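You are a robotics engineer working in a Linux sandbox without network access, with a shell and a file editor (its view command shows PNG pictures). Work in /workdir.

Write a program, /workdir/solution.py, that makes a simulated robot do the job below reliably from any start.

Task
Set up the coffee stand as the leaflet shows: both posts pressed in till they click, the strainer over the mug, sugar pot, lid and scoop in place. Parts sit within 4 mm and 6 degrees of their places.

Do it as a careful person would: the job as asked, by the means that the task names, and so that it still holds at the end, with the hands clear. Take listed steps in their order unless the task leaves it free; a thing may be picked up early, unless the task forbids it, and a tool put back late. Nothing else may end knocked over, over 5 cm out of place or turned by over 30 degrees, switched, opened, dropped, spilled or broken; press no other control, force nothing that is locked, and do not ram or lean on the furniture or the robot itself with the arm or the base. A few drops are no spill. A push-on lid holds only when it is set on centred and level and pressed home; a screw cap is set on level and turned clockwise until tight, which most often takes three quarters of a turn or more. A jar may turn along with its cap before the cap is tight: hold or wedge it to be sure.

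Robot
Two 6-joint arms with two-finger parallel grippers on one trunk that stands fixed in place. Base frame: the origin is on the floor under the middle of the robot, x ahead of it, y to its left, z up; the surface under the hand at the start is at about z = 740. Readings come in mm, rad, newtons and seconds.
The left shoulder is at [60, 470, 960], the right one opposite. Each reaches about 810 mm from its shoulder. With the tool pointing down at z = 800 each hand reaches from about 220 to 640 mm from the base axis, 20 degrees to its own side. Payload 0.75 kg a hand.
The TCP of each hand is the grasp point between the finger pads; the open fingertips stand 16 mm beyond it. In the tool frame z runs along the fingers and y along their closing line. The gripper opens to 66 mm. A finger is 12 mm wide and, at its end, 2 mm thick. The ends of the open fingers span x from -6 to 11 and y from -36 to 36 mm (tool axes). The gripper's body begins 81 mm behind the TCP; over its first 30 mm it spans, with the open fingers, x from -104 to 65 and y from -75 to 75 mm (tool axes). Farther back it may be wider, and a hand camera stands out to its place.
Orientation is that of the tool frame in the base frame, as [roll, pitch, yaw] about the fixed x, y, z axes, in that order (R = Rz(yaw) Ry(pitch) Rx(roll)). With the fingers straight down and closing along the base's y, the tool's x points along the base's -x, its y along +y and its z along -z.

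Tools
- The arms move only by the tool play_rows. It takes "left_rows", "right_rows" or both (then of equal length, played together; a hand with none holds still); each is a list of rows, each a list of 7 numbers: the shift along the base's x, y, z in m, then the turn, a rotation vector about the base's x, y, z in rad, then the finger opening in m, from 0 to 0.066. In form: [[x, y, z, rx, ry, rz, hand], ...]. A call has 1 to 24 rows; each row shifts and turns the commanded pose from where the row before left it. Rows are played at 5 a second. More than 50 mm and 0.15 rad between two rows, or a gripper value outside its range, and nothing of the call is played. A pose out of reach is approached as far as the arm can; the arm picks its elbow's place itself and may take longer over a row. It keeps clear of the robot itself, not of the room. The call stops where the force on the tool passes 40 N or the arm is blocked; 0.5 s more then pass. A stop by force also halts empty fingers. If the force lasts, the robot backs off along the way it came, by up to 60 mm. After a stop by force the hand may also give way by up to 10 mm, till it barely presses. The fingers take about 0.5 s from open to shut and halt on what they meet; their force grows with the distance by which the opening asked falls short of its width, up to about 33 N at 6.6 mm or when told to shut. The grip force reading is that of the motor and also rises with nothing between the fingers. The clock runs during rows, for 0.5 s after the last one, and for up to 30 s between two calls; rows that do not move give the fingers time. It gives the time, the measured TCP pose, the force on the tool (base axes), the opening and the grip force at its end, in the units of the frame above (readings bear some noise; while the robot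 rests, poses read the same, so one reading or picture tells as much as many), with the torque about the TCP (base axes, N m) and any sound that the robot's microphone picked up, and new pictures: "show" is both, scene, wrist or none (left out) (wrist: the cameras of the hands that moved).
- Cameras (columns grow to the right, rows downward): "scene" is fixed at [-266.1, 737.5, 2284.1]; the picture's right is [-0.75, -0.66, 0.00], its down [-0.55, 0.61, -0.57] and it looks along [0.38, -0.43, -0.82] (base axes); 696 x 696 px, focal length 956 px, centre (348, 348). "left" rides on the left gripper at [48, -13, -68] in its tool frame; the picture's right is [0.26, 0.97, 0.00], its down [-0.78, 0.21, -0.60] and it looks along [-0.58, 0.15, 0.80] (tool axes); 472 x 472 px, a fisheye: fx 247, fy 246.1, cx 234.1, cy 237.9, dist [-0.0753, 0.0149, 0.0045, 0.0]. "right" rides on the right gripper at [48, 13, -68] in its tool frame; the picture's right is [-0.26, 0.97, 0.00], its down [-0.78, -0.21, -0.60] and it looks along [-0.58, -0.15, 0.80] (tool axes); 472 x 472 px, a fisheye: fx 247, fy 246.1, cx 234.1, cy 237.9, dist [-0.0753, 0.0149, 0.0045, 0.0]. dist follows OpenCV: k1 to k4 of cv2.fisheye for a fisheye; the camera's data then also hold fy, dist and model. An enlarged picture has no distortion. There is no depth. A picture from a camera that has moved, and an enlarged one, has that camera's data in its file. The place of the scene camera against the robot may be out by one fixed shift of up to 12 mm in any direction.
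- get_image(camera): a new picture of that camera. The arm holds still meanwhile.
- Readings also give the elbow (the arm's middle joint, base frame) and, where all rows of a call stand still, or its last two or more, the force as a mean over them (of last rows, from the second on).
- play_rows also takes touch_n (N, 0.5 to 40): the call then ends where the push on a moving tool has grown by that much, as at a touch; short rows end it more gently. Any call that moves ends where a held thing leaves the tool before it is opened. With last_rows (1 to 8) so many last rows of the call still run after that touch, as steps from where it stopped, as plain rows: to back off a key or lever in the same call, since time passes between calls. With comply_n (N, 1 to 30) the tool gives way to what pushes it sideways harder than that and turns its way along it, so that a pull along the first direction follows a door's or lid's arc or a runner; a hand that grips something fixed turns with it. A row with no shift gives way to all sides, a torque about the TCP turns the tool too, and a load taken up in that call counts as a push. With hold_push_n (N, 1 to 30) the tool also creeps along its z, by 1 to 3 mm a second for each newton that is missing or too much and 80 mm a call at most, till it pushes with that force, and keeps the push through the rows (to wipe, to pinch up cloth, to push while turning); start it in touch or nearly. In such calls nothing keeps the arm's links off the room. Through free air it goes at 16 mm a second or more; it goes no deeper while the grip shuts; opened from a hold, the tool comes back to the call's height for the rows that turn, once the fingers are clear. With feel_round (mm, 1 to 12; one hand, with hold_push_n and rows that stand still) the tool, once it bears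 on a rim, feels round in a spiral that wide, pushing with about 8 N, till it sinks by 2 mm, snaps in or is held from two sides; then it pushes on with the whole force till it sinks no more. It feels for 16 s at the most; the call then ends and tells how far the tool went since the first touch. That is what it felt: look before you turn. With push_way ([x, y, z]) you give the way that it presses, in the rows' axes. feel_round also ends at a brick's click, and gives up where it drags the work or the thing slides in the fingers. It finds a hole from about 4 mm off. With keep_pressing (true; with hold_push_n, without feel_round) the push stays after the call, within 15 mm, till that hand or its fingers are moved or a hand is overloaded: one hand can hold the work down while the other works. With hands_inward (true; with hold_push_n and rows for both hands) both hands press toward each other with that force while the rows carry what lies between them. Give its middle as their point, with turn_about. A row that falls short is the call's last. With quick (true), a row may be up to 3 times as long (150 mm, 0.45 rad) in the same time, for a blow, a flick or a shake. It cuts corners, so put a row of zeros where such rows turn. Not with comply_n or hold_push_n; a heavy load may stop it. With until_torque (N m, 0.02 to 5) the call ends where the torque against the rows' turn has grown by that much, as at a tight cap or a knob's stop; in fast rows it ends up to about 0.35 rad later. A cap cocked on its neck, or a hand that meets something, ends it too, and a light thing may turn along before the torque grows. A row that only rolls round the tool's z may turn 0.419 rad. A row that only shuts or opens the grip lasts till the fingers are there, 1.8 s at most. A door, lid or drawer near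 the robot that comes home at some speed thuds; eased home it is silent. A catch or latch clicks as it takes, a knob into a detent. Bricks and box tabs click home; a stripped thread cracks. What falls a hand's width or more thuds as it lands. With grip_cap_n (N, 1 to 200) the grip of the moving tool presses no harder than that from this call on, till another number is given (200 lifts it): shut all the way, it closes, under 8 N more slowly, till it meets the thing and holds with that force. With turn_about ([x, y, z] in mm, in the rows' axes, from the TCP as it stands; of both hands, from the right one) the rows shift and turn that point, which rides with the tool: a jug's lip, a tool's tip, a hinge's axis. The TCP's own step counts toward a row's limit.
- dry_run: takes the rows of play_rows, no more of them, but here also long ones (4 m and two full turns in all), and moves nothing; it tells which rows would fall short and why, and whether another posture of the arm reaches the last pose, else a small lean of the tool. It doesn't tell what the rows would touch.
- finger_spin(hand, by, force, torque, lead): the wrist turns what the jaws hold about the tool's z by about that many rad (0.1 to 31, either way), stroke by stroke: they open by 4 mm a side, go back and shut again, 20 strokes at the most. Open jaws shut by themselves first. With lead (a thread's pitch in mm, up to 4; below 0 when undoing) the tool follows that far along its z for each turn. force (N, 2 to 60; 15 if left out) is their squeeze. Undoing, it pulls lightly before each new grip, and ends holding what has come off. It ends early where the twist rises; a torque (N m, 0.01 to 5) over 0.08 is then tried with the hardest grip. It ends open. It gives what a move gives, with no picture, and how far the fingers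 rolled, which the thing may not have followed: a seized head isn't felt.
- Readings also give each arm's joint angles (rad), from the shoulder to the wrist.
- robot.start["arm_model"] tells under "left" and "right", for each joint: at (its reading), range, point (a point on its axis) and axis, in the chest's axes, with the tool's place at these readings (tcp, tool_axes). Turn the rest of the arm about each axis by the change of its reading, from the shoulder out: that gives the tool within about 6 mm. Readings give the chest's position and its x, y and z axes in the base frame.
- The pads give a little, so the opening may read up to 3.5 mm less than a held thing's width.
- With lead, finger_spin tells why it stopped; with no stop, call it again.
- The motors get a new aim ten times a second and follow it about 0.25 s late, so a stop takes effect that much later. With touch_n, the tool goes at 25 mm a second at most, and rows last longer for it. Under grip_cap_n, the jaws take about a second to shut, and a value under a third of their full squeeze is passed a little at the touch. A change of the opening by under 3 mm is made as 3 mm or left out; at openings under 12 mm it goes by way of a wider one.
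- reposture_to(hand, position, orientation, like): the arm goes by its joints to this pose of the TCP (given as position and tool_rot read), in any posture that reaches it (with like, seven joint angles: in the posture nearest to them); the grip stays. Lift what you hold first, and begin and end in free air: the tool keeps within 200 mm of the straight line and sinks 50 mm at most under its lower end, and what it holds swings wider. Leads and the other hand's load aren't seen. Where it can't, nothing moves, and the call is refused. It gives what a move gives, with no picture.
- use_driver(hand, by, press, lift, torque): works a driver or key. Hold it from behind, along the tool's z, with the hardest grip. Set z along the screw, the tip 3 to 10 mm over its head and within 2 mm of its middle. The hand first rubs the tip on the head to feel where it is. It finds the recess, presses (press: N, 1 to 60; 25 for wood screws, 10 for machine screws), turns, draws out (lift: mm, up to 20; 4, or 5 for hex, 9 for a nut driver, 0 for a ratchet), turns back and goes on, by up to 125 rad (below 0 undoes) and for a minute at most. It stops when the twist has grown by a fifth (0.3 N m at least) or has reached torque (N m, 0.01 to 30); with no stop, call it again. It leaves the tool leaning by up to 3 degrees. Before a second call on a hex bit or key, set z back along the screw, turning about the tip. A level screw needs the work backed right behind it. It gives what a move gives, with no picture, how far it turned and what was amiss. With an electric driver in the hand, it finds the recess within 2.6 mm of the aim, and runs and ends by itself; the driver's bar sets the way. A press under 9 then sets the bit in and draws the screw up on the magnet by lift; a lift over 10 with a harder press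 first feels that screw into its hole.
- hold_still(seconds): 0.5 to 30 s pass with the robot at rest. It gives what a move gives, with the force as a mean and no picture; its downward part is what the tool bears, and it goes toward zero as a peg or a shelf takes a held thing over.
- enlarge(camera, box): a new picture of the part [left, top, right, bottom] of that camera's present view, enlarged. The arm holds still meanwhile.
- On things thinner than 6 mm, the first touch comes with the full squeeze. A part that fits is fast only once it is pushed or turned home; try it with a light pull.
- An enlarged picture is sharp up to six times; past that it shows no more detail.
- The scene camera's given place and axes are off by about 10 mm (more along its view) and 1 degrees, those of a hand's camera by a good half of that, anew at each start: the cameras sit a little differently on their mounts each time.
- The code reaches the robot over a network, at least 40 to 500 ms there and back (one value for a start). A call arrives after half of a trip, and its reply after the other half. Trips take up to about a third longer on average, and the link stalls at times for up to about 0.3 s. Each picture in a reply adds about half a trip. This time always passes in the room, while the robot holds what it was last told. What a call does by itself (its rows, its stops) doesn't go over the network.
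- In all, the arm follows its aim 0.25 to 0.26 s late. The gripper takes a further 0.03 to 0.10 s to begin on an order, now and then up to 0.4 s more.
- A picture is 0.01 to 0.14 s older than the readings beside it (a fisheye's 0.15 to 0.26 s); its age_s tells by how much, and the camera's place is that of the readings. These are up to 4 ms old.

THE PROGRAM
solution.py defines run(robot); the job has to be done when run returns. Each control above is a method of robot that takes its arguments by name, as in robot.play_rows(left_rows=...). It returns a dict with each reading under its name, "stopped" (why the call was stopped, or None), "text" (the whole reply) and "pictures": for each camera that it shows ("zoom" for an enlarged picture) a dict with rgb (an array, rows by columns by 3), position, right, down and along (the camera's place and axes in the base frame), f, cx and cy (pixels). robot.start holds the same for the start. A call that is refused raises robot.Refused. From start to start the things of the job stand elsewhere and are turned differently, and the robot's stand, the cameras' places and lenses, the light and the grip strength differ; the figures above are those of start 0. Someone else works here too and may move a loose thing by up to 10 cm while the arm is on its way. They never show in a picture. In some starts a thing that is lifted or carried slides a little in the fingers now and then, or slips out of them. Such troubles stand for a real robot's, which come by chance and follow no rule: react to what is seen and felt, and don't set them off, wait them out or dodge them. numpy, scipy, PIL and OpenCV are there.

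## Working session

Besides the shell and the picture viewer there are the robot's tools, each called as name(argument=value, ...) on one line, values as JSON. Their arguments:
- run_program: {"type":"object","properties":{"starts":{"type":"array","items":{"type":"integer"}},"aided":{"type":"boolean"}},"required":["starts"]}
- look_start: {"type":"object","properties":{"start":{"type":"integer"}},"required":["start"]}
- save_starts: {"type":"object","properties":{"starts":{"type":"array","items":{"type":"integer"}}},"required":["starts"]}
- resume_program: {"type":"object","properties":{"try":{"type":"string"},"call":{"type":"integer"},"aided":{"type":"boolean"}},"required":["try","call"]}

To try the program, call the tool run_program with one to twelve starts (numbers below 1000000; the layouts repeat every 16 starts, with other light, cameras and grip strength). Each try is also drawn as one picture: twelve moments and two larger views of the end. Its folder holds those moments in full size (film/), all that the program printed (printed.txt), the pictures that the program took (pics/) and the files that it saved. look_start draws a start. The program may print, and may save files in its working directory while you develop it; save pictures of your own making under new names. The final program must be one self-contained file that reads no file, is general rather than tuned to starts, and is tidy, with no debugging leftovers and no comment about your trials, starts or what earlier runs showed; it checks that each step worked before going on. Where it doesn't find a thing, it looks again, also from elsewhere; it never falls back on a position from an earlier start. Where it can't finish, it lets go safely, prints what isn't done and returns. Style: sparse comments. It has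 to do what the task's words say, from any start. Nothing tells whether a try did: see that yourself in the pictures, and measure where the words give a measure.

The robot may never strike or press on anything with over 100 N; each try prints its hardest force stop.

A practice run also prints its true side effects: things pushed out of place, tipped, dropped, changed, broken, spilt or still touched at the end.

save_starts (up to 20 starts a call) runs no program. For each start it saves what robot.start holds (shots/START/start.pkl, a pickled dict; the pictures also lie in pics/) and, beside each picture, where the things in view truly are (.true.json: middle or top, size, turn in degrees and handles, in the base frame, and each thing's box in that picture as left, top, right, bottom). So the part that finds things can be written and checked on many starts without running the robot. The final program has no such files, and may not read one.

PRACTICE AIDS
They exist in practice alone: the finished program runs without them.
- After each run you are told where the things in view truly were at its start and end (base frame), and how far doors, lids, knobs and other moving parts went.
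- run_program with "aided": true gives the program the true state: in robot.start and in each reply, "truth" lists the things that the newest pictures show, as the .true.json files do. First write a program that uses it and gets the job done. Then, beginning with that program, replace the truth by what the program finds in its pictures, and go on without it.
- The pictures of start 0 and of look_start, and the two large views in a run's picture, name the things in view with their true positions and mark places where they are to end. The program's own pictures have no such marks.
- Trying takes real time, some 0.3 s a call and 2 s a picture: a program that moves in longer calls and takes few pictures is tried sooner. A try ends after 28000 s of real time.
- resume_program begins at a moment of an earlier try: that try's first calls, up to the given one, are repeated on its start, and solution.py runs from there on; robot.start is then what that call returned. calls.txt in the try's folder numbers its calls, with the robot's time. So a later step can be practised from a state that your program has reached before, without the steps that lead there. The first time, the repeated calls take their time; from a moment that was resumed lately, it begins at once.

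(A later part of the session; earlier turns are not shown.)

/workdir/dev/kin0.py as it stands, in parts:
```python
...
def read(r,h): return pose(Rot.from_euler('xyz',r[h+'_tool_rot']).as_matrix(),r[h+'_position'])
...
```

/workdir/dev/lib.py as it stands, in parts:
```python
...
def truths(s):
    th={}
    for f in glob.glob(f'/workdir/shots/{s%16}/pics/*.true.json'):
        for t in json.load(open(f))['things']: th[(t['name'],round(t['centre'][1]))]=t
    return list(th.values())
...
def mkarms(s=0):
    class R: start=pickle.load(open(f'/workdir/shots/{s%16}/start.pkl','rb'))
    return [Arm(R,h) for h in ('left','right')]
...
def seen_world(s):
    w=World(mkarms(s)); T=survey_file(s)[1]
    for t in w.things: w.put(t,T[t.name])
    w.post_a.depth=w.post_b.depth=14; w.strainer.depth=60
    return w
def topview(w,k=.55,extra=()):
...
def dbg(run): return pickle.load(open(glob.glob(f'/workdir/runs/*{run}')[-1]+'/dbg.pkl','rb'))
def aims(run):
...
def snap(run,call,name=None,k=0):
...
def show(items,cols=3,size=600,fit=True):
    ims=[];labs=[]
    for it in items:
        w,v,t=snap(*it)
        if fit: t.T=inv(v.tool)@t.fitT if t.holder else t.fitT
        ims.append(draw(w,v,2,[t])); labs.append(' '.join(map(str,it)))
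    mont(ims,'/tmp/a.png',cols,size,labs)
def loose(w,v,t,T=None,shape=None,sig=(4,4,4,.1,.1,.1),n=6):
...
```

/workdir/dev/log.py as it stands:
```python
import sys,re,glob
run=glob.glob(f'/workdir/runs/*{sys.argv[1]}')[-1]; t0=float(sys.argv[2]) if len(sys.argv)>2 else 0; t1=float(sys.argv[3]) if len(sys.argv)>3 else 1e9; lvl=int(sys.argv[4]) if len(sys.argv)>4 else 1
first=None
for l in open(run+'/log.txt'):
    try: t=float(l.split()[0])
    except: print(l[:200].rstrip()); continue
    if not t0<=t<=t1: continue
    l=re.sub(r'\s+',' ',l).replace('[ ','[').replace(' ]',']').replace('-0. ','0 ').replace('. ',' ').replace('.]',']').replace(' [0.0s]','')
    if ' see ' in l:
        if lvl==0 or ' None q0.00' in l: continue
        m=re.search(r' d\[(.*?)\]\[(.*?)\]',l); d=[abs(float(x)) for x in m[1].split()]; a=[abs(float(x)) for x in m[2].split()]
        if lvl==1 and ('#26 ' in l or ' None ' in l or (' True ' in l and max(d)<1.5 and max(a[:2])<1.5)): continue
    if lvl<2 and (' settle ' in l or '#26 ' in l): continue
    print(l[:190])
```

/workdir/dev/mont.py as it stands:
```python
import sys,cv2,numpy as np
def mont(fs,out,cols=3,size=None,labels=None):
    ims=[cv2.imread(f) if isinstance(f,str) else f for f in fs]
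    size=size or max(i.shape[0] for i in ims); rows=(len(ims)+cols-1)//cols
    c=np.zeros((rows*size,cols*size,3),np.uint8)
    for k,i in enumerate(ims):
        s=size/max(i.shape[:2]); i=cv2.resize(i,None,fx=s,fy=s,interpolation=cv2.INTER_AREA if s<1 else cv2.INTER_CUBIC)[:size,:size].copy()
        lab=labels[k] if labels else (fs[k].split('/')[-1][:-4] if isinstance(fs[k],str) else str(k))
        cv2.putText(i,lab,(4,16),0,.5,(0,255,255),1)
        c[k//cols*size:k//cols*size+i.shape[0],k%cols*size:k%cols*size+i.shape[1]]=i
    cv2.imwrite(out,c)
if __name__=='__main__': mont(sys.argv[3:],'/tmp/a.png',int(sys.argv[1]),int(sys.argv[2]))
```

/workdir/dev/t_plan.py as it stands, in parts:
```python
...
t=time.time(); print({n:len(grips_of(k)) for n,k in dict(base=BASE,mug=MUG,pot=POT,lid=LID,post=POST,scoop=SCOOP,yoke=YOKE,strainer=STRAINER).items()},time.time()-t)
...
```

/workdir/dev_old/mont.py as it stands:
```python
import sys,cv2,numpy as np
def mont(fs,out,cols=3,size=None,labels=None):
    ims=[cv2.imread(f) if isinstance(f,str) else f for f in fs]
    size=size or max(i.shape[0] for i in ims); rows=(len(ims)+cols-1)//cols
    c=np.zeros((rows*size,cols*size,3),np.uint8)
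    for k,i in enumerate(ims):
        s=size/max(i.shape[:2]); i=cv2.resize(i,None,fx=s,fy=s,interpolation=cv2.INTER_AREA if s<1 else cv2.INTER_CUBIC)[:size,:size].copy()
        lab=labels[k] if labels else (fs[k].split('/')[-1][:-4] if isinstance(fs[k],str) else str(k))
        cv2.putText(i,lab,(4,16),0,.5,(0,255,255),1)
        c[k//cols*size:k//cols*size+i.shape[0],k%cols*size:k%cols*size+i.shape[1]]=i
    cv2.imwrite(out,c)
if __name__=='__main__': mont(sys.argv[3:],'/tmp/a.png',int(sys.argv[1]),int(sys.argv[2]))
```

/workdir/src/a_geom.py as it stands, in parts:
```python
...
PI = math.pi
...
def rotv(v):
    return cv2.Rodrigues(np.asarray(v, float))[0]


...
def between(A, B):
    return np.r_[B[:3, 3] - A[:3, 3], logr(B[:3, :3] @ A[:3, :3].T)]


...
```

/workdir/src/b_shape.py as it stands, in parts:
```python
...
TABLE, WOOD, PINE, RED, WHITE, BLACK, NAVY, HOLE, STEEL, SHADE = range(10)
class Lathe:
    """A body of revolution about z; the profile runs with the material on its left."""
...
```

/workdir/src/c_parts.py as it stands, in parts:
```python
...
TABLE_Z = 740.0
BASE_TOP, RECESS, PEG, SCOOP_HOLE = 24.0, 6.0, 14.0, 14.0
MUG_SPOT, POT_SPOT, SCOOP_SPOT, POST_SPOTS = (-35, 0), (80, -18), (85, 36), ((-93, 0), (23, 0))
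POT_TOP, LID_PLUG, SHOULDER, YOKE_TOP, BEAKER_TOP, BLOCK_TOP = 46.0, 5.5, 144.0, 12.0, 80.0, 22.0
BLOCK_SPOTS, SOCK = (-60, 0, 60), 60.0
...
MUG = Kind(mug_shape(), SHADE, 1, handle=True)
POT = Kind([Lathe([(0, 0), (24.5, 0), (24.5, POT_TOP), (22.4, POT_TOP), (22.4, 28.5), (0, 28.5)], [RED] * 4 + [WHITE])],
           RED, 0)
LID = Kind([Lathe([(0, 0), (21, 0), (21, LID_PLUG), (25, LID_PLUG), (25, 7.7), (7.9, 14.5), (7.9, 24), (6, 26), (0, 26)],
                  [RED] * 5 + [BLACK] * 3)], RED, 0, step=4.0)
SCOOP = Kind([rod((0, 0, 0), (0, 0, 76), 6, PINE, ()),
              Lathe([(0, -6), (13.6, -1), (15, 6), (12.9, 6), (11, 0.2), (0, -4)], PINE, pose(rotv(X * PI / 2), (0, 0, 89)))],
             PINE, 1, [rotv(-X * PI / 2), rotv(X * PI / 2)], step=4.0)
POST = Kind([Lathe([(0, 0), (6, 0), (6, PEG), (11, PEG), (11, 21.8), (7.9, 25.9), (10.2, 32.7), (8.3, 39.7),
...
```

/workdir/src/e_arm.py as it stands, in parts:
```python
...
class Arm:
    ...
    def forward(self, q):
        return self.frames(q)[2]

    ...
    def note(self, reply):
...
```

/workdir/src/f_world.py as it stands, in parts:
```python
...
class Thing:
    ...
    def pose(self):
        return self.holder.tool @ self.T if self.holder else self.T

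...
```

```bash
cd /workdir; grep -h "left the tool\|thud" runs/011*/log.txt | cut -c1-150; for s in 1 14; do echo == $s; python3 dev/log.py 011_start$s 0 700 0 | cut -c1-130 | grep -v "felt\|find" | head -75; done
```

```text
 861.0 #424 STOP play_rows stopped in row 5 (right hand): the held thing left the tool; the commanded pose is now the measured one
 861.0 #424 TEXT heard: thud
 861.0 #424 the right arm stopped: stopped in row 5 (right hand): the held thing left the tool; the commanded pose is now the measured one
== 1
 82.3 #37 grip 0 -> 54.0 f[5 5.5 -0.8] 
 84.5 #39 PLAN mug right cost0.1 w55.5 gc0.0 lean10>10 to base[363.9 33 757.9] 
 110.6 #57 entry 3.5 [-5.9 -8.8 0.2] 
 112.3 #58 down 0.1 [0.2 -0.3 8.3] 
 112.3 #59 seen [1 0.6 0.3 0 0 -0] 
 114.2 #60 grip 66.0 -> 66.1 f[0.9 1.1 3.3] 
 117.2 #62 ===== mug True 
 117.2 #62 PLAN pot right cost0.3 w49 gc0.0 lean20>20 to base[475.6 2.1 758] [0.1s] 
 141.0 #77 grip 0 -> 46.8 f[-2.2 -0.1 4.2] 
 143.2 #79 PLAN pot right cost0.1 w49 gc0.0 lean20>20 to base[476 2.1 757.8] [0.1s] 
 172.9 #100 entry 4.4 [-4 -5.5 1.7] 
 192.7 #102 down -0.9 [-4.4 -6.6 13.4] 
 192.7 #103 seen [0 -2.7 -0.8 0 0 -1] 
 194.6 #104 grip 65.0 -> 64.7 f[-3.2 -5.2 9.2] 
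 197.5 #106 ===== pot True 
 197.5 #106 PLAN lid left cost1.2 w15.8 gc0.0 lean35>35 to pot[476.1 -1 798] [0.1s] 
 217.5 #119 lost lid 
 221.8 #121 PLAN lid left cost1.5 w15.8 gc0.0 lean41>41 to pot[476 -1 798] [0.1s] 
 235.8 #131 lost lid 
 240.0 #133 PLAN lid left cost1.2 w15.8 gc0.0 lean35>35 to pot[476 -0.9 798] 
 250.7 #143 lost lid 
 254.9 #145 PLAN lid left cost1.5 w15.8 gc0.0 lean41>41 to pot[476 -0.9 798] [0.1s] 
 267.9 #155 lost lid 
 272.2 #157 PLAN lid left cost1.2 w15.8 gc0.0 lean35>35 to pot[476 -0.9 798] [0.1s] 
 286.5 #169 lost lid 
 290.8 #171 PLAN lid left cost1.2 w15.8 gc0.0 lean35>35 to pot[476 -0.9 798] 
 302.6 #181 lost lid 
 306.8 #183 PLAN lid left cost1.5 w15.8 gc0.0 lean41>41 to pot[475.9 -0.9 798] [0.1s] 
 322.9 #193 grip 0 -> 14.6 f[-10.8 5.4 2.6] 
 325.3 #195 PLAN lid left cost0.7 w15.8 gc0.0 lean41>41 to pot[476 -0.9 798] [0.1s] 
 338.4 #205 entry 0.8 [-7.7 6.4 2.1] 
 340.5 #206 down 0.9 [8.9 -6.6 -2.7] 
 340.5 #207 seen [-0.1 0.3 0.5 0 0 0.3] 
 342.4 #208 grip 29.8 -> 29.4 f[5 -3.9 -2.6] 
 345.0 #210 ===== lid True 
 345.0 #210 PLAN scoop left cost10.7 w12 gc0.4 lean12>12 to None[345 368.1 746] [7.4s] 
 374.6 #225 grip 0 -> 10.6 f[-9.3 0.6 10.4] 
 377.0 #227 PLAN scoop left cost9.6 w12 gc0.0 lean11>12 to None[345 368.1 746] [2.2s] 
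 394.8 #233 grip 22 -> 18.8 f[-10 1.9 27.9] 
 397.4 #235 PLAN scoop left cost6.6 w12 gc0.0 lean20>20 to None[294 -85 746] [2.0s] 
 413.6 #245 grip 0 -> 10.4 f[-2.5 -2.9 14.8] 
 416.1 #247 PLAN scoop left cost7.2 w12 gc0.0 lean20>21 to None[295 -53.1 746] [1.5s] 
 432.6 #253 grip 26 -> 25.5 f[-2.1 4.2 2.6] 
 435.2 #255 PLAN scoop right cost4.0 w12 gc0.2 lean46>44 to base[485.2 54.1 750.4] [2.0s] 
 451.6 #263 lost scoop 
 458.1 #265 PLAN scoop left cost5.1 w12 gc0.0 lean20>20 to None[345 471.9 746] [1.4s] 
 480.9 #278 grip 0 -> 10.4 f[-3.1 8.1 2.5] 
 483.3 #280 PLAN scoop left cost4.7 w12 gc0.0 lean20>20 to None[345 368.1 746] [1.5s] 
 499.5 #286 STOP play_rows stopped in row 1 (left hand): the force on the tool passed its limit at 42 N (the readings are from aft
 499.5 #286 grip 26 -> 25.5 f[-12.4 0.3 21.9] 
 502.1 #288 PLAN scoop left cost1.3 w12 gc0.0 lean35>55 to base[485.6 54.2 750.3] 
 524.6 #303 grip 0 -> 10.4 f[1.2 0.8 8.8] 
 526.8 #305 PLAN scoop left cost0.9 w12 gc0.0 lean36>55 to base[485.7 53.9 750.3] 
 560.5 #326 entry 10.4 [-7.8 3.3 4.3] 
 562.7 #327 down -0.5 [1.7 0 4.2] 
 562.7 #328 seen [0.1 -0.4 -1.6 0 0 -0] 
 564.5 #329 grip 26 -> 26.3 f[0.9 -0.4 2.2] 
 567.3 #331 ===== scoop True 
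 567.3 #331 PLAN post_b left cost0.1 w17.2 gc0.0 lean10>10 to base[419.1 26.1 750.1] [0.2s] 
 592.6 #346 grip 0 -> 16.5 f[-6.9 0.8 -0] 
 595.0 #348 PLAN post_b left cost0.0 w17.2 gc0.0 lean10>10 to base[418.9 25.8 749.9] 
 626.7 #370 entry 7.6 [-6.5 8.3 -0.7] 
 628.7 #371 down 3.2 [7.8 -7.6 1.1] 
 630.5 #372 TEXT heard: snap 
 630.5 #372 press 12 1.4 [1.9 -2 17.8] None False 
 632.3 #373 press 20 -1.6 [7.6 -9.3 20.3] None False 
 634.1 #374 press 28 -9.7 [4.1 -5.4 19.8] None False 
 635.9 #375 press 35 -18.8 [9 -11 24.4] None False 
 635.9 #375 ing: 16.5 | left_gripper_force: 33.4 | left_joint angles: [0.894, 0.782, 0.0, 1.082, -0.014, 1.155, 0.14] | left_elbow
 637.6 #377 seen [-11.1 9.2 -18.8 0 0 1] 
 639.7 #378 grip 33.2 -> 33.6 f[2.5 -2.5 2.4] 
 643.3 #380 PLAN post_b left cost0.0 w17.2 gc0.0 lean7>10 to base[419.2 25.8 750.1] [0.1s] 
 646.1 #384 lost post_b 
== 14
 80.6 #35 grip 0 -> 53.5 f[-12.1 4.2 2.9] 
 83.1 #37 PLAN mug left cost1.4 w55.5 gc0.0 lean46>46 to base[417.3 160.9 758.1] 
 109.0 #55 entry 2.1 [-4.8 3.2 1.6] 
 110.8 #56 down 1.2 [-1 0.6 6.3] 
 110.8 #57 seen [1.3 -0.5 0.9 0 0 -0] 
 112.9 #58 grip 66.0 -> 66.0 f[1.6 -0.6 2.6] 
 116.3 #60 ===== mug True 
 116.3 #60 PLAN pot left cost0.1 w49 gc0.0 lean10>10 to base[525.7 119 757.9] [0.1s] 
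 130.7 #70 the pot lies elsewhere 
 130.7 #70 PLAN pot left cost0.3 w49 gc0.0 lean20>20 to base[524.8 118.5 757.9] [0.1s] 
 149.9 #82 grip 0 -> 46.9 f[-5.2 9.4 2.4] 
 152.3 #84 PLAN pot left cost0.1 w49 gc0.0 lean20>20 to base[524.8 118.6 757.9] [0.1s] 
 178.2 #102 entry 4.0 [-6.5 3.9 2.7] 
 198.3 #104 down -0.6 [-14.8 8.1 18.2] 
 198.3 #105 seen [-0.7 0.8 1.4 0 0 0.5] 
 200.3 #106 grip 65.0 -> 64.5 f[-10 4.7 10] 
 203.4 #108 ===== pot True 
 203.4 #108 PLAN lid right cost3.1 w15.8 gc0.0 lean0>0 to None[295 -5 740] [0.3s] 
 225.9 #120 grip 0 -> 14.5 f[0.4 0.8 4.7] 
 228.2 #122 PLAN lid right cost3.1 w15.8 gc0.0 lean1>0 to None[295 -5 740] [0.5s] 
 242.3 #128 grip 29.8 -> 29.5 f[-3.6 -5.8 4] 
 244.9 #130 PLAN lid left cost0.1 w15.8 gc0.0 lean10>10 to pot[521.4 119.4 798.6] [0.1s] 
 276.7 #148 grip 0 -> 14.5 f[-4 7.7 2.1] 
 279.2 #150 PLAN lid left cost0.0 w15.8 gc0.0 lean10>10 to pot[521.7 119.8 798.6] 
 296.0 #162 entry -0.3 [-8.2 6.2 1.6] 
 297.2 #163 down 0.1 [8.4 -6.6 -0.8] 
 297.2 #164 seen [-0.6 0.5 -0.7 -0.1 0 3] 
 299.3 #165 grip 29.8 -> 29.5 f[9.6 -7.5 -1.5] 
 302.0 #167 ===== lid True 
 302.0 #167 PLAN scoop left cost7.7 w30 gc2.5 lean41>60 to base[536.1 172.4 750.4] [4.1s] 
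 327.3 #179 grip 0 -> 26.8 f[7.8 1.9 -3.2] 
 329.7 #181 PLAN scoop left cost4.4 w30 gc0.0 lean41>60 to base[535.7 172.9 750.3] [1.0s] 
 359.2 #197 entry 9.3 [-10.8 1.6 2.5] 
 361.2 #198 down -0.7 [-0.1 0.6 3.1] 
 361.2 #199 seen [0.3 0.4 -0.9 0 0 0] 
 363.4 #200 grip 44 -> 44.4 f[2.3 -0.2 1.9] 
 366.1 #202 PLAN scoop left cost0.4 w30 gc0.3 lean10>10 to base[535.1 173.6 750.2] 
 390.6 #215 grip 0 -> 27.7 f[4.3 -3.1 -0.2] 
 393.0 #217 PLAN scoop left cost0.1 w30 gc0.0 lean10>9 to base[534.7 173.6 749.4] 
 414.3 #232 entry 9.5 [-7.5 4.3 0.7] 
 416.4 #233 down 1.0 [10.9 -6 0.6] 
 416.4 #234 seen [0.5 2.6 0.4 0 0 0] 
 418.5 #235 grip 46.0 -> 45.5 f[9.9 -5.5 -0.7] 
 421.4 #237 ===== scoop True 
 421.4 #237 PLAN post_b left cost0.1 w17.2 gc0.0 lean10>10 to base[465.5 151.4 749.9] [0.3s] 
 441.0 #247 grip 0 -> 16.5 f[-2.3 0.2 3.7] 
 443.5 #249 PLAN post_b left cost0.0 w17.2 gc0.0 lean10>10 to base[465.5 151 749.7] 
 463.0 #261 entry 9.0 [-7 4.8 -0.5] 
 465.1 #262 down 2.9 [4.1 -3.5 10.9] 
 466.9 #263 TEXT heard: snap 
 466.9 #263 press 12 1.3 [2.2 -2.7 17.9] None False 
 468.8 #264 press 20 -0.9 [3.6 -4.3 19.6] None False 
 470.6 #265 press 28 -10.7 [6.2 -6.5 19] None False 
 472.5 #266 press 35 -16.9 [8.9 -7.9 20.4] None False 
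 472.5 #266 rque: [-0.06, -0.16, -0.03] | left_opening: 16.5 | left_gripper_force: 32.8 | left_joint angles: [0.679, 0.599, 0.0, 1
 474.4 #268 seen [-11.4 6.1 -17.1 0 0 1.6] 
 476.5 #269 grip 33.2 -> 33.4 f[1.9 -1.3 2.8] 
 480.2 #271 PLAN post_b left cost0.0 w17.2 gc0.0 lean2>0 to base[466.3 151 749.7] [0.1s] 
 485.1 #275 lost post_b 
 581.6 #321 Traceback (most recent call last): | File "solution.py", line 1772, in bring | self.pick(thing, leg) | ~~~~~~~~~^^^^^^
```

```bash
cd /workdir; cat > /tmp/x.py <<'E'
exec(open('/workdir/dev/lib.py').read())
rows=[]
for run in ('011_start1','011_start9','011_start14','011_start15'):
    A=aims(run)
    for a,b in zip(A,A[1:]):
        if a['side']!=b['side'] or a['stopped'] or b['stopped'] or b['i']-a['i']>2: continue
        for j in range(3):
            da,db=a['q'][j]-a['q0'][j],b['q'][j]-b['q0'][j]
            ea,eb=a['aim'][j]-a['q'][j],b['aim'][j]-b['q'][j]
            rows.append((j,da*1e3,db*1e3,ea*1e3,eb*1e3,(b['aim'][j]-a['aim'][j])*1e3,b['rows']))
R=np.array(rows)
def rs(x): return 1.48*np.median(np.abs(x-np.median(x))) if len(x) else 0
for j in range(3):
    r=R[R[:,0]==j]
    for lo,hi in ((1.5,4),(4,8),(8,16),(16,40),(40,200)):
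        m=(np.abs(r[:,1])>2)&(np.abs(r[:,2])>lo)&(np.abs(r[:,2])<hi)
        same=m&(np.sign(r[:,1])==np.sign(r[:,2])); rev=m&~same
        s=np.sign(r[:,2]); d=(r[:,4]-r[:,3])*s
        print(j,lo,hi,'same n%d med %.1f sd %.1f'%(same.sum(),np.median(d[same]) if same.any() else 0,rs(d[same])),' rev n%d med %.1f sd %.1f'%(rev.sum(),np.median(d[rev]) if rev.any() else 0,rs(d[rev])))
    m=np.abs(r[:,5])<0.3; print('  frozen',m.sum(),rs(r[m,2]))
E
python3 /tmp/x.py; python3 dev/log.py 011_start15 405 412 2 | cut -c1-200;  python3 dev/log.py 011_start15 336 344 2 | cut -c1-200; python3 dev/log.py 011_start9 850 870 2 | cut -c1-200
```

```text
0 1.5 4 same n25 med -0.2 sd 1.1  rev n35 med 4.1 sd 1.4
0 4 8 same n8 med 0.3 sd 0.8  rev n21 med 3.4 sd 2.5
0 8 16 same n8 med 0.1 sd 1.6  rev n7 med 2.9 sd 2.2
0 16 40 same n8 med 0.4 sd 1.4  rev n3 med 3.9 sd 0.9
0 40 200 same n32 med -1.0 sd 2.0  rev n16 med 5.6 sd 2.3
  frozen 215 0.8142735185039385
1 1.5 4 same n51 med -1.9 sd 1.5  rev n39 med 39.6 sd 7.4
1 4 8 same n40 med -3.4 sd 2.2  rev n25 med 38.5 sd 4.6
1 8 16 same n24 med 2.1 sd 4.5  rev n10 med 37.2 sd 9.3
1 16 40 same n66 med 0.4 sd 2.4  rev n13 med 39.7 sd 9.3
1 40 200 same n77 med -1.3 sd 3.4  rev n37 med 39.6 sd 7.1
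  frozen 130 1.6696745287559955
2 1.5 4 same n59 med -1.8 sd 2.7  rev n39 med 10.1 sd 11.0
2 4 8 same n43 med -0.8 sd 7.0  rev n52 med 8.6 sd 4.9
2 8 16 same n40 med -0.8 sd 5.4  rev n45 med 8.6 sd 5.6
2 16 40 same n44 med -0.9 sd 6.3  rev n27 med 11.4 sd 9.8
2 40 200 same n47 med 0.1 sd 5.3  rev n13 med 9.4 sd 10.2
  frozen 112 2.3508449904306827
 405.4 #216 down -2.3 [3.4 5.3 -0.5] 
 405.4 #217 see scoop* p217 True q0.71 c85 d[0.7 -1.8 0.1][-0.7 -0.4 0.2] err[3.7 1.6 -0.9] true[336.0, -17.0, 800.0] yaw-166/-166 tilt5/1 
 405.4 #217 see base p217 True q1.00 c82 d[0.2 0.2 0][0.1 0.1 -0] err[2.9 0.8 -0.1] true[410.0, 34.0, 752.0] yaw-167/-166 tilt0/0 
 405.4 #217 seen [1.2 4.4 -2.5 0 0 0] 
 408.6 #218 grip 46.0 -> 46.4 f[1.4 2.1 0.3] 
 411.7 #220 see base p220 True q1.00 c74 d[-0.1 -0.1 0.1][0.1 0.1 -0.1] err[2.9 0.6 -0] true[410.0, 34.0, 752.0] yaw-167/-166 tilt0/0 
 411.7 #220 see scoop p220 True q0.94 c94 d[0.1 -3.9 0.5][1.3 -0.1 -0.3] err[3.6 0.4 -0.2] true[336.0, -21.0, 800.0] yaw-167/-166 tilt0/1 
 411.7 #220 ===== scoop True 
 411.7 #220 PLAN post_a left cost0.2 w17.2 gc0.0 lean20>20 to base[503.2 56.7 750] [0.2s] 
 336.2 #176 entry 7.9 [-6.7 6.5 2.4] 
 338.3 #177 down -2.7 [0.1 -0.1 2] 
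 338.3 #178 see scoop* p178 True q0.60 c91 d[0.1 2.5 0.2][1.5 0 -0.6] err[2.3 2.2 -0.2] true[336.0, -23.0, 800.0] yaw-18/-17 tilt2/1 
 338.3 #178 see base p178 True q0.93 c30 d[-1.2 1 -1.6][0.2 0 -0.3] err[2.5 0.7 -0.1] true[410.0, 34.0, 752.0] yaw-167/-167 tilt0/0 
 338.3 #178 seen [0.8 0.1 -0.6 0 0 -0] 
 340.6 #179 grip 44 -> 44.1 f[1.8 -1.1 1.8] 
 343.4 #181 see base p181 True q0.79 c49 d[0.4 0.7 0.6][-0.2 0 0.1] err[2.5 1.5 -0.1] true[410.0, 34.0, 752.0] yaw-167/-166 tilt0/0 
 343.4 #181 see scoop p181 True q0.81 c178 d[-0.1 0.3 -1][-0.8 -0.5 -0.5] err[2.5 1.7 0.5] true[336.0, -21.0, 800.0] yaw-18/-17 tilt0/1 
 343.4 #181 PLAN scoop right cost0.4 w30 gc0.3 lean1>0 to base[338.1 -19.4 749.7] 
 857.4 #422 see base p422 True q0.70 c91 d[2.9 -11 4.5][-0.2 -0.3 -1] err[15.7 4.1 0.5] true[471.0, -18.0, 752.0] yaw-18/-17 tilt0/0 
 857.4 #422 see block p422 True q1.00 c90 d[1.6 0.3 3.6][0.2 -0.2 -0.1] err[9.1 5.9 0.5] true[570.0, 263.0, 751.0] yaw-82/100 tilt0/0 
 857.4 #422 see rest p422 True q0.99 c60 d[1.3 0.2 -0.4][0.1 -0.1 0.1] err[9.5 4.3 -0.1] true[465.0, 200.0, 746.0] yaw-90/91 tilt0/0 
 857.4 #422 see mug p422 True q0.71 c151 d[-0.8 -0.6 0.2][-0.2 -0.4 -0.2] err[13.5 3.6 0.9] true[435.0, -17.0, 786.0] yaw-19/-17 tilt0/1 
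 857.4 #422 see pot p422 False q0.06 c33 d[0 0 0][0 0 0] err[70.8 -47 -169.1] true[486.0, -7.0, 950.0] yaw151/-16 tilt65/0 
 857.4 #422 see post_b p422 True q0.99 c24 d[-0.3 0.6 -0.9][-0.1 0 0] err[8.7 6.9 0.1] true[570.0, 263.0, 827.0] yaw-82/100 tilt0/0 
 857.4 #423 see post_a p423 True q0.54 c14 d[-0.3 0 -0.3][0.1 -0.3 -0.1] err[3.3 13.6 -27.8] true[493.0, -25.0, 829.0] yaw-27/152 tilt0/3 
 861.0 #424 STOP play_rows stopped in row 5 (right hand): the held thing left the tool; the commanded pose is now the measured one 
 861.0 #424 TEXT heard: thud 
 861.0 #424 the right arm stopped: stopped in row 5 (right hand): the held thing left the tool; the commanded pose is now the measured one 
 861.0 #424 PLAN post_a right cost0.4 w17.2 gc0.0 lean27>28 to base[507.5 -21.4 750] [0.1s] 
 863.7 #426 see base p426 True q0.81 c81 d[-1.1 -1.2 0.5][-0.2 0.2 -0.1] err[14.1 3.3 0.2] true[471.0, -18.0, 752.0] yaw-18/-17 tilt0/0 
 863.7 #426 see block p426 True q1.00 c56 d[0.2 0.3 0.4][0 -0.1 0] err[8.9 5.9 0.2] true[570.0, 263.0, 751.0] yaw-82/100 tilt0/0 
 863.7 #426 see rest p426 True q0.99 c40 d[0.2 0.1 -0.2][0.1 0 0.1] err[9.6 4.2 -0.1] true[465.0, 200.0, 746.0] yaw-90/91 tilt0/0 
 863.7 #426 see mug p426 True q0.69 c117 d[0.2 -0.2 0.1][-0.1 0 -0] err[13 3.1 1.1] true[435.0, -17.0, 786.0] yaw-19/-18 tilt0/0 
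 863.7 #426 see pot p426 False q0.05 c31 d[0 0 0][0 0 0] err[-130 65.3 16.9] true[686.0, -120.0, 764.0] yaw-95/-17 tilt89/0 
 863.7 #427 see post_a p427 False q0.26 c15 d[0 0 0][0 0 0] err[2.8 13.2 -27.6] true[493.0, -25.0, 829.0] yaw-27/152 tilt0/3 
 863.7 #428 see post_a p428 True q0.82 c23 d[-0.8 4.7 0.4][0.1 -0.2 -1.8] err[80.2 -22.2 -79.3] true[493.0, -25.0, 829.0] yaw-27/112 tilt0/91 
 863.7 #428 see post_a p427 None q0.51 c6 d[0 0 0.2][0 -0.1 0] err[80.2 -22.2 -79] true[493.0, -25.0, 829.0] yaw-27/112 tilt0/91 
 863.7 #428 find post_a True 1.03 [0.8s] 
 863.7 #428 the post_a lies elsewhere 
 863.7 #428 PLAN post_a none [0.1s] 
 863.7 #428 ===== post_a False 
 863.7 #428 PLAN post_b left cost0.0 w17.2 gc0.0 lean10>10 to base[396.2 12.7 750] [0.1s] 
```

```bash
cd /workdir; cat > /tmp/x.py <<'E'
exec(open('/workdir/dev/lib.py').read())
D=[]
for run in ('011_start1','011_start9','011_start14','011_start15'):
    S=dbg(run); arms=dict(zip(('left','right'),mkarms()))
    snaps={s[0]:s for s in S['snaps']}
    for i,(n,k,r,p) in enumerate(S['replies'][:-1]):
        if n=='play_rows' and i+2 in snaps and S['replies'][i+1][0]=='enlarge':
            side=snaps[i+2][2]
            if side+'_rows' not in k: continue
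            a=arms[side]; a.note(r); qc=snaps[i+2][3]; qj=np.delete(r[side+'_joint angles'],2)
            still=sum(1 for row in k[side+'_rows'] if not any(row[:6]))
            D.append(np.r_[(a.q-qc)*1e3,(qj-qc)*1e3,between(a.forward(qc),a.read)*[1,1,1,1e3,1e3,1e3],between(a.forward(qc),a.forward(qj))*[1,1,1,1e3,1e3,1e3],still])
D=np.array(D)
def rs(x): return 1.48*np.median(np.abs(x-np.median(x,0)),0)
for st in (2,3,4):
    d=D[D[:,-1]==st]; print(st,len(d))
    for nm,sl in (('ik',slice(0,6)),('joint',slice(6,12)),('pose',slice(12,18)),('fk joint',slice(18,24))): print('  ',nm,np.median(d[:,sl],0),rs(d[:,sl]))
print(S['replies'][60][2]['text'])
E
python3 /tmp/x.py
```

```text
2 29
   ik [ 0.29 -0.34  0.72 -0.21 -0.31  0.75] [0.95 1.31 3.22 1.98 2.74 2.34]
   joint [ 0.27  1.15 -1.76  0.01  0.94 -0.18] [1.45 1.31 1.76 2.8  1.19 1.77]
   pose [-0.18 -0.13  0.05 -0.2   0.08 -0.33] [0.38 0.64 0.28 2.19 1.42 1.01]
   fk joint [ 0.16 -0.01 -0.18 -0.65  0.46 -0.12] [0.62 0.48 0.41 2.57 1.64 1.45]
3 133
   ik [ 0.05 -0.51  0.48  0.37 -0.25  0.06] [0.77 1.5  1.99 2.5  1.92 1.73]
   joint [ 0.13  1.42 -1.87  0.32  0.84 -0.51] [0.89 1.67 2.26 2.46 1.82 1.76]
   pose [-0.08  0.05  0.11 -0.26  0.21 -0.24] [0.23 0.48 0.3  2.04 1.22 0.98]
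   fk joint [ 0.1  -0.03 -0.22 -0.09  0.44 -0.45] [0.46 0.55 0.45 2.32 1.58 1.09]
4 238
   ik [-0.15  0.    0.   -0.14  0.   -0.01] [0.75 1.38 2.34 1.64 1.74 1.49]
   joint [-0.21  1.76 -2.22  0.07  1.   -0.83] [0.87 1.44 1.89 1.97 1.74 1.55]
   pose [-0.   -0.    0.06 -0.15  0.   -0.  ] [0.3  0.48 0.29 1.68 0.88 0.87]
   fk joint [ 0.25 -0.07 -0.05 -0.15  0.5  -0.21] [0.46 0.53 0.4  1.82 1.11 1.36]
clock: 126.5
left_position: [311.9, 493.7, 1147.1]
left_tool_rot: [3.14, 0.009, -3.042]
left_contact_force: [1.1, -0.1, 0.9]
left_mean force: [0.24, 0.27, 0.13]
left_wrist_torque: [0.05, 0.02, 0.0]
left_opening: 66.1
left_gripper_force: 0.1
left_joint angles: [-0.093, -0.316, 0.0, 1.606, -0.002, 1.845, 0.005]
left_elbow: [23.1, 467.0, 1264.0]
right_position: [443.7, 40.4, 799.8]
right_tool_rot: [-3.095, -0.702, 1.784]
right_contact_force: [-9.3, -7.8, 2.4]
right_mean force: [-9.38, -8.4, 2.22]
right_wrist_torque: [0.04, -0.01, 0.0]
right_opening: 53.6
right_gripper_force: 33.1
right_joint angles: [0.744, 1.051, 0.0, 0.876, 0.756, 1.007, 1.733]
right_elbow: [273.0, -273.8, 1057.2]
right joints allow a turn about the tool's z of: [1.222, -4.712]
chest position: [0.1, 0.1, 959.9]
chest axes: [[1.0, 0.0, 0.0], [0.0, 1.0, 0.0], [0.0, 0.0, 1.0]]
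```

```bash
cd /workdir; cat dev/t_plan.py dev/t_why.py dev/shapefit.py; cat > /tmp/x.py <<'E'
exec(open('/workdir/dev/lib.py').read())
ims=[topview(seen_world(s),.42) for s in range(16)]
ims=[np.pad(i,((0,i.shape[1]-i.shape[0]),(0,0),(0,0)))[:i.shape[0]] for i in ims]
for s,i in enumerate(ims): cv2.putText(i,str(s),(5,20),0,.7,(0,0,0),2)
cv2.imwrite('/tmp/a.png',np.vstack([np.hstack(ims[k:k+4]) for k in range(0,16,4)]))
for s in range(16):
    print(s,[(t['name'],t['centre'],t['yaw'],t['tilt'],t['size']) for t in truths(s) if 'scoop' in t['name']][:1])
E
python3 /tmp/x.py
```

```text
exec(open('/workdir/dev/lib.py').read())
t=time.time(); print({n:len(grips_of(k)) for n,k in dict(base=BASE,mug=MUG,pot=POT,lid=LID,post=POST,scoop=SCOOP,yoke=YOKE,strainer=STRAINER).items()},time.time()-t)
def goals(w):
    b=w.base
    return [(w.mug,Spot(flat_pose(*MUG_SPOT,18),b,6)),(w.pot,Spot(flat_pose(*POT_SPOT,18),b,6)),(w.lid,Spot(flat_pose(0,0,40.5),w.pot,5.5)),(w.scoop,Spot(flat_pose(*SCOOP_SPOT,10),b,14)),
     (w.post_a,Spot(flat_pose(*POST_SPOTS[1],10),b,14)),(w.post_b,Spot(flat_pose(*POST_SPOTS[0],10),b,14)),(w.yoke,Spot(flat_pose(-35,0,154),b,14)),(w.strainer,Spot(flat_pose(0,0,12),w.yoke,60))]
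def dry(w,s):
    o=[];t=time.time();tot=0
    for th,g in goals(w):
        if th is w.strainer: g=Spot(inv(w.yoke.T)@w.base.T@flat_pose(-35,0,166),w.yoke,60)
        here=Spot(th.T,None,{'post_a':14,'post_b':14,'strainer':60}.get(th.name,0)); txt=th.name[:4]+':'
        for hop in range(5):
            stops=table_spots(w,th,Room(w,th)) if th not in(w.strainer,w.post_a,w.post_b) else here.turns(0) if th is w.strainer else []
            if th in(w.mug,w.scoop,w.strainer): stops+=g.turns(0)
            r=find_route(w,th,[g],[])
            if not r or r.cost>REGRIP+.3: r=find_route(w,th,[g],stops) or r
            if not r: txt+='FAIL'; break
            c,arm,grip,A,spot,B=r.cost,r.arm,r.grip,r.pick,r.spot,r.drop
            if hop==0: txt+=f'{c:.1f}'; tot+=c
            txt+=f' {arm.side[0].upper()}{math.acos(-A[2,2])/DEG:.0f}'+(f'>{math.acos(-B[2,2])/DEG:.0f}' if abs(A[2,2]-B[2,2])>.02 else '')
            w.put(th,spot.T); here=spot; th.depth=spot.depth; txt+='*'*(grip.cost>1.4)
            if spot is g: break
            txt+='t' if not spot.support else 's'
        w.put(th,g.T); o.append(txt)
    print(s,f'{time.time()-t:.0f}s {tot:.0f}',' | '.join(o),flush=True)
if __name__=='__main__':
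  for s in map(int,sys.argv[1:]): dry(seen_world(s),s)
exec(open('/workdir/dev/t_plan.py').read().split("if __name__")[0])
def dbg(w,th,T,lift):
    room=Room(w,th); out=[]
    for arm in w.arms:
        n=[0,0,0]; best=(-99,)
        for S in symmetries(th.kind):
            for g in grips_of(th.kind):
                A=T@S@g.G; tips,body=headroom(A,(g.opening+g.width)/2)
                if not(tips>-1 and body>11): continue
                n[0]+=1
                P=np.array([A,shifted(A,-A[:3,2]*g.standoff),shifted(A,Z*lift)])
                if not np.isfinite(strain(arm,P)).all(): continue
                n[1]+=1; gs=[room.hand_gap(arm,q,g.opening) for q in arm.solve(P)]; gap=min(gs); U=P[np.argmin(gs)]
                if gap>best[0]:
                    L=apply(inv(U),room.points); fg,bg=finger_gap(L,g.opening),body_gap(L)-7; i=np.minimum(fg,bg).argmin()
                    best=(round(gap),round(math.acos(-A[2,2])/DEG),int(np.argmin(gs)),L[i].round().tolist(),round(min(fg[i],bg[i])),int(room.points[i,2]))
                n[2]+=int(gap>3)
        if n[1]: out.append((arm.side[0],n,best))
    return out
for s,n in eval(sys.argv[1]):
    w=seen_world(s); th=getattr(w,n); T=th.T
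    for t,g in goals(w):
        if t is th: break
        w.put(t,g.T)
    print(s,n,dbg(w,th,T,24),'GOAL',[x[:2] for x in dbg(w,th,g.T,20)])
exec(open('/workdir/dev/lib.py').read())
def collect(name,runs,least=.3,cover=100,n=18):
    out=[]
    for r in runs:
        seen=set()
        for s in dbg(r)['snaps']:
            if s[1].startswith(name) and s[0] not in seen and s[0]>27: seen.add(s[0]); out.append((r,s[0],s[1]))
    np.random.default_rng(0).shuffle(out); V=[]
    for it in out:
        w,v,t=snap(*it); f=loose(w,v,t,n=2)
        if f.quality>least and f.cover>cover: V.append([v,w.scenery(v,t),f.T,it,t.fitT])
        if len(V)==n: break
    return V
def score(V,shape,update=False,sig=(3,3,3,.03,.03,.05)):
    tot=[]
    for x in V:
        v,oth,T,_,T0=x; f=refine(v,shape,T,T0,np.diag(np.square(sig)),oth,(12,5) if update else (5,))
        o=Outline(v,shape,f.T,oth); o.search(10); m,t=o.match(f.T,3.0); m2,t2=o.match(f.T,1.2); tot.append((t.sum()+t2.sum())/2/o.weight.sum())
        if update: x[2]=f.T
    return np.mean(tot)
def optimise(V,make,p,steps=(1.2,.6,.3,.15)):
    p=np.array(p,float)
    for st in steps:
        best=score(V,make(p),True); best=score(V,make(p))
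        for i in range(len(p)):
            for d in (st,-st):
                moved=False
                while True:
                    q=p.copy(); q[i]+=d; s=score(V,make(q))
                    if s<=best+2e-4: break
                    p,best,moved=q,s,True
                if moved: break
        print(st,round(best,3),p.round(2).tolist(),flush=True)
    return p
RUNS=['011_start1','011_start15','011_start14','011_start9']
which=sys.argv[1]
if which=='lid':
    make=lambda p:[Lathe([(0,0),(p[0],0),(p[0],p[1]),(25,p[1]),(25,p[2]),(p[3],p[4]),(p[3],p[5]),(p[6],26),(0,26)],[RED]*5+[BLACK]*3)]; p=[19,5,8,7.9,12.5,24,6]
if which=='pot':
    make=lambda p:[Lathe([(0,0),(p[0],0),(24.5,46),(p[1],46),(p[2],p[3]),(0,p[3])],[RED]*4+[WHITE])]; p=[24.5,22.4,22.4,28.5]
if which=='scoop':
    make=lambda p:[rod((0,0,0),(0,0,p[0]),6,PINE,()),Lathe([(0,-6),(p[1],p[2]),(p[3],p[4]),(15,6),(p[5],6),(p[6],p[7]),(0,-4)],PINE,pose(rotv(X*PI/2),(0,0,89)),plain=(1,))]; p=[76,7,-4.5,13.6,-1,12.9,11,.2]
if which=='post':
    make=lambda p:[Lathe([(0,0),(6,0),(6,p[0]),(11,p[0]),(11,p[1]),(p[2],p[3]),(p[4],p[5]),(p[6],p[7]),(p[8],p[9]),(p[10],p[9]),(p[10],p[11]),(p[12],158),(0,158)],WOOD)]; p=[14,21.8,7.9,25.9,10.2,32.7,8.3,39.7,8.8,144,4.9,155,3.3]
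V=collect(which,RUNS,cover=30 if which=='post' else 100,least=.6 if which in('scoop','post') else .3,n=14); print(len(V))
p=optimise(V,make,p)
ims=[]
for v,oth,T,it,_ in V[:6]:
    w,v,t=snap(*it); t.kind=Kind(make(p),RED,0); t.T=inv(v.tool)@T if t.holder else T; ims.append(draw(w,v,2,[t]))
mont(ims,f'/tmp/{which}.png',3,600)
0 [('coffee scoop', [595.0, 57.0, 746.0], 5.0, 90, [30.0, 12.0, 104.0])]
1 [('coffee scoop', [662.0, 350.0, 746.0], 35.0, 90, [30.0, 12.0, 104.0])]
2 [('coffee scoop', [633.0, 115.0, 746.0], 163.0, 90, [30.0, 12.0, 104.0])]
3 [('coffee scoop', [667.0, 259.0, 746.0], 172.0, 90, [30.0, 12.0, 104.0])]
4 [('coffee scoop', [431.0, -111.0, 746.0], 26.0, 90, [30.0, 12.0, 104.0])]
5 [('coffee scoop', [665.0, 310.0, 746.0], 131.0, 90, [30.0, 12.0, 104.0])]
6 [('coffee scoop', [501.0, 380.0, 746.0], 125.0, 90, [30.0, 12.0, 104.0])]
7 [('coffee scoop', [643.0, 197.0, 746.0], -11.0, 90, [30.0, 12.0, 104.0])]
8 [('coffee scoop', [635.0, 30.0, 746.0], 137.0, 90, [30.0, 12.0, 104.0])]
9 [('coffee scoop', [484.0, 97.0, 746.0], 79.0, 90, [30.0, 12.0, 104.0])]
10 [('coffee scoop', [462.0, 450.0, 746.0], -10.0, 90, [30.0, 12.0, 104.0])]
11 [('coffee scoop', [502.0, -41.0, 746.0], -144.0, 90, [30.0, 12.0, 104.0])]
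12 [('coffee scoop', [688.0, 222.0, 746.0], -146.0, 90, [30.0, 12.0, 104.0])]
13 [('coffee scoop', [726.0, 435.0, 746.0], -172.0, 90, [30.0, 12.0, 104.0])]
14 [('coffee scoop', [664.0, 436.0, 746.0], 171.0, 90, [30.0, 12.0, 104.0])]
15 [('coffee scoop', [395.0, 166.0, 746.0], -99.0, 90, [30.0, 12.0, 104.0])]
```

View /tmp/a.png

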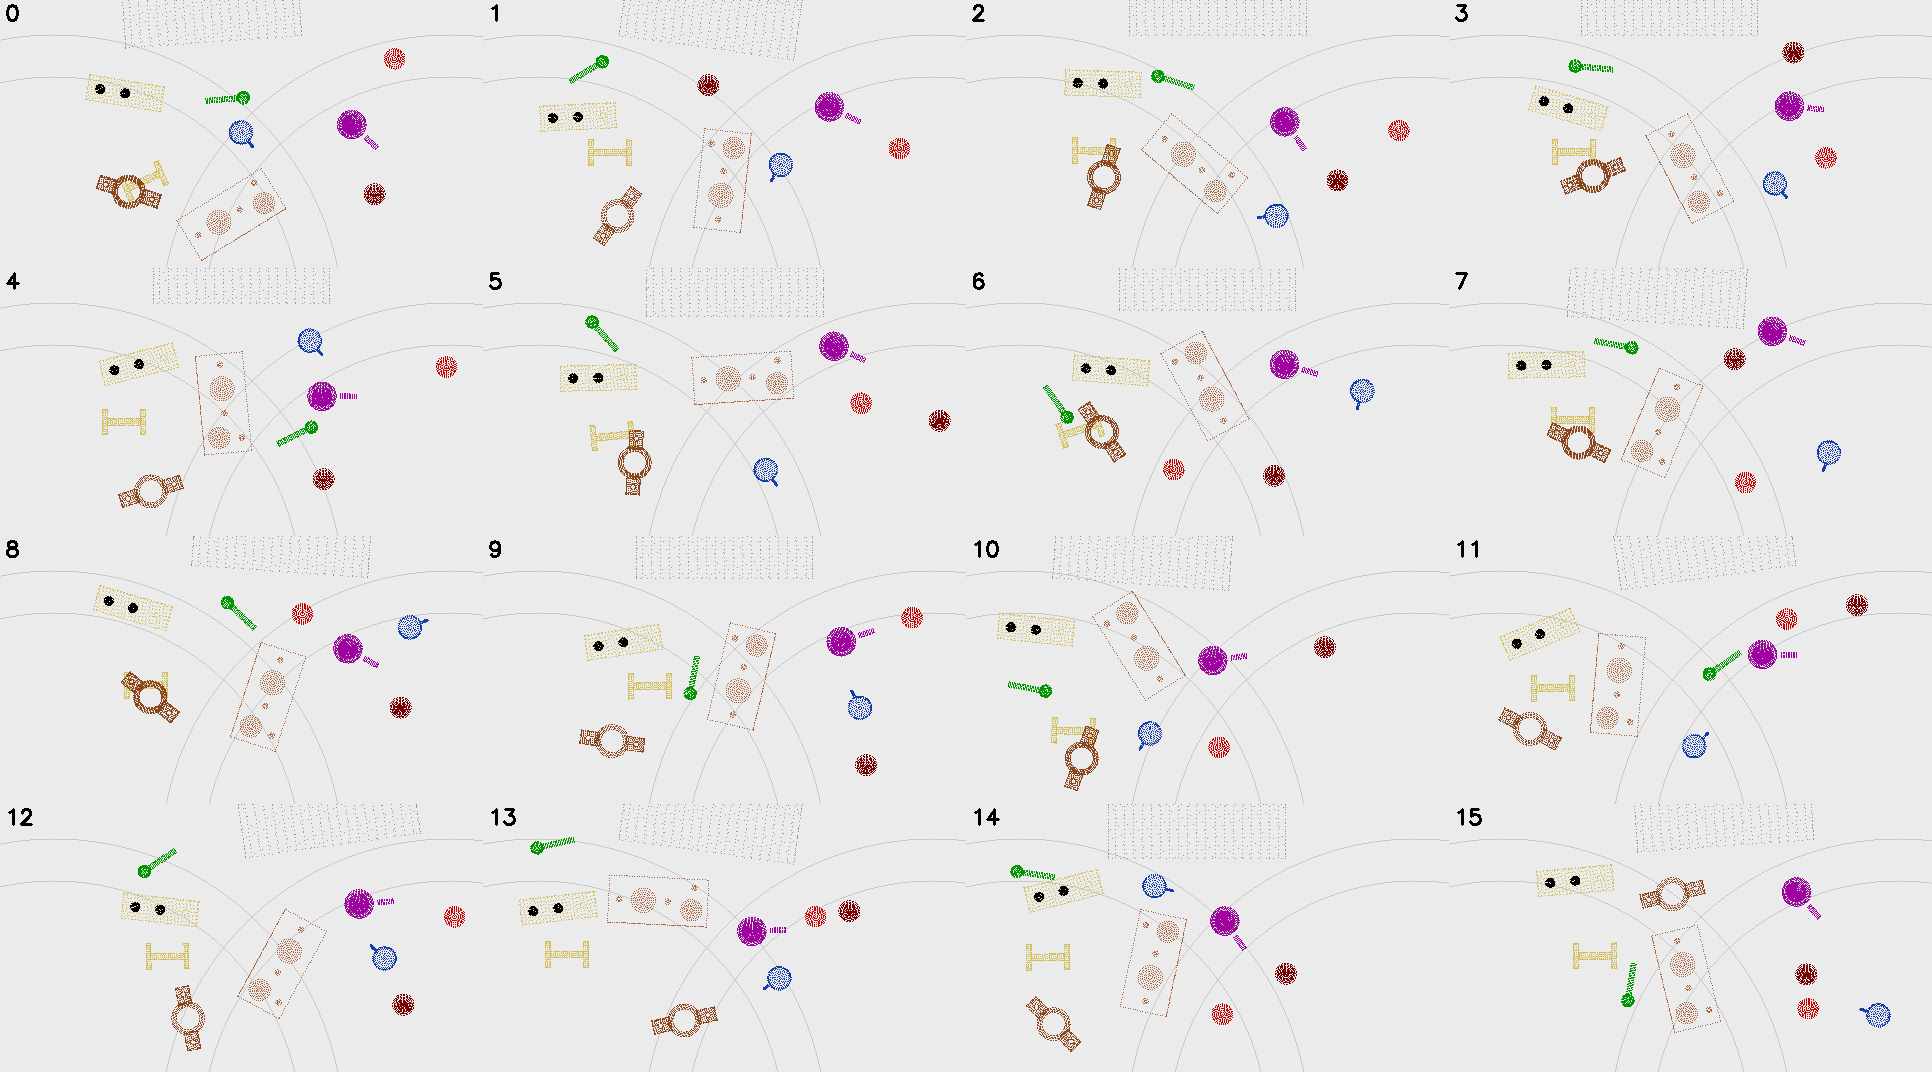

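```bash
cd /workdir; python3 - <<'E'
import re
p='src/c_parts.py'; s=open(p).read()
s=s.replace("Lathe([(0, 0), (24.5, 0), (24.5, POT_TOP), (22.4, POT_TOP), (22.4, 28.5), (0, 28.5)]","Lathe([(0, 0), (24.05, 0), (24.5, POT_TOP), (22.4, POT_TOP), (22.25, 29), (0, 29)]")
s=s.replace("""Lathe([(0, 0), (21, 0), (21, LID_PLUG), (25, LID_PLUG), (25, 7.7), (7.9, 14.5), (7.9, 24), (6, 26), (0, 26)],""","""Lathe([(0, 0), (17.8, 0), (17.8, LID_PLUG), (25, LID_PLUG), (25, 7.85), (8, 14), (8, 23.9), (6, 26), (0, 26)],""")
s=s.replace("46.0, 5.5, 144.0","46.0, 5.9, 144.0")
s=s.replace("""Lathe([(0, -6), (13.6, -1), (15, 6), (12.9, 6), (11, 0.2), (0, -4)], PINE, pose(rotv(X * PI / 2), (0, 0, 89)))],""","""Lathe([(0, -6), (7.3, -5.7), (13.45, -1), (15, 6), (12.9, 6), (11, 0), (0, -4)], PINE,
                    pose(rotv(X * PI / 2), (0, 0, 89)), plain=(1,))],""")
s=s.replace("[rotv(-X * PI / 2), rotv(X * PI / 2)]","[rotv(X * PI / 2), rotv(-X * PI / 2)]")
s=s.replace("24.0, 6.0, 14.0, 14.0","24.0, 6.0, 14.0, 16.0")
open(p,'w').write(s)
E
cat > /tmp/x.py <<'E'
exec(open('/workdir/dev/lib.py').read())
its=[]
for r,t0 in (('011_start15',140),('011_start14',170),('011_start1',215)):
    c=sorted({s[0] for s in dbg(r)['snaps'] if s[1]=='scoop' and s[0]>t0})
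    print(r,c[:12]); its+=[(r,c[k],'scoop') for k in ((2,8) if r!='011_start1' else (1,3))]
ims=[]
for it in its:
    w,v,t=snap(*it); ims.append(v.raw[:,:,::-1].copy())
mont(ims,'/tmp/a.png',3,500,[str(i) for i in its])
E
python3 /tmp/x.py
```

```text
011_start15 [142, 144, 147, 150, 152, 154, 163, 166, 167, 170, 175, 178]
011_start14 [172, 175, 181, 184, 185, 188, 191, 199, 202, 206, 208, 210]
011_start1 [218, 227, 230, 235, 238, 240, 243, 247, 250, 255, 260, 262]
```

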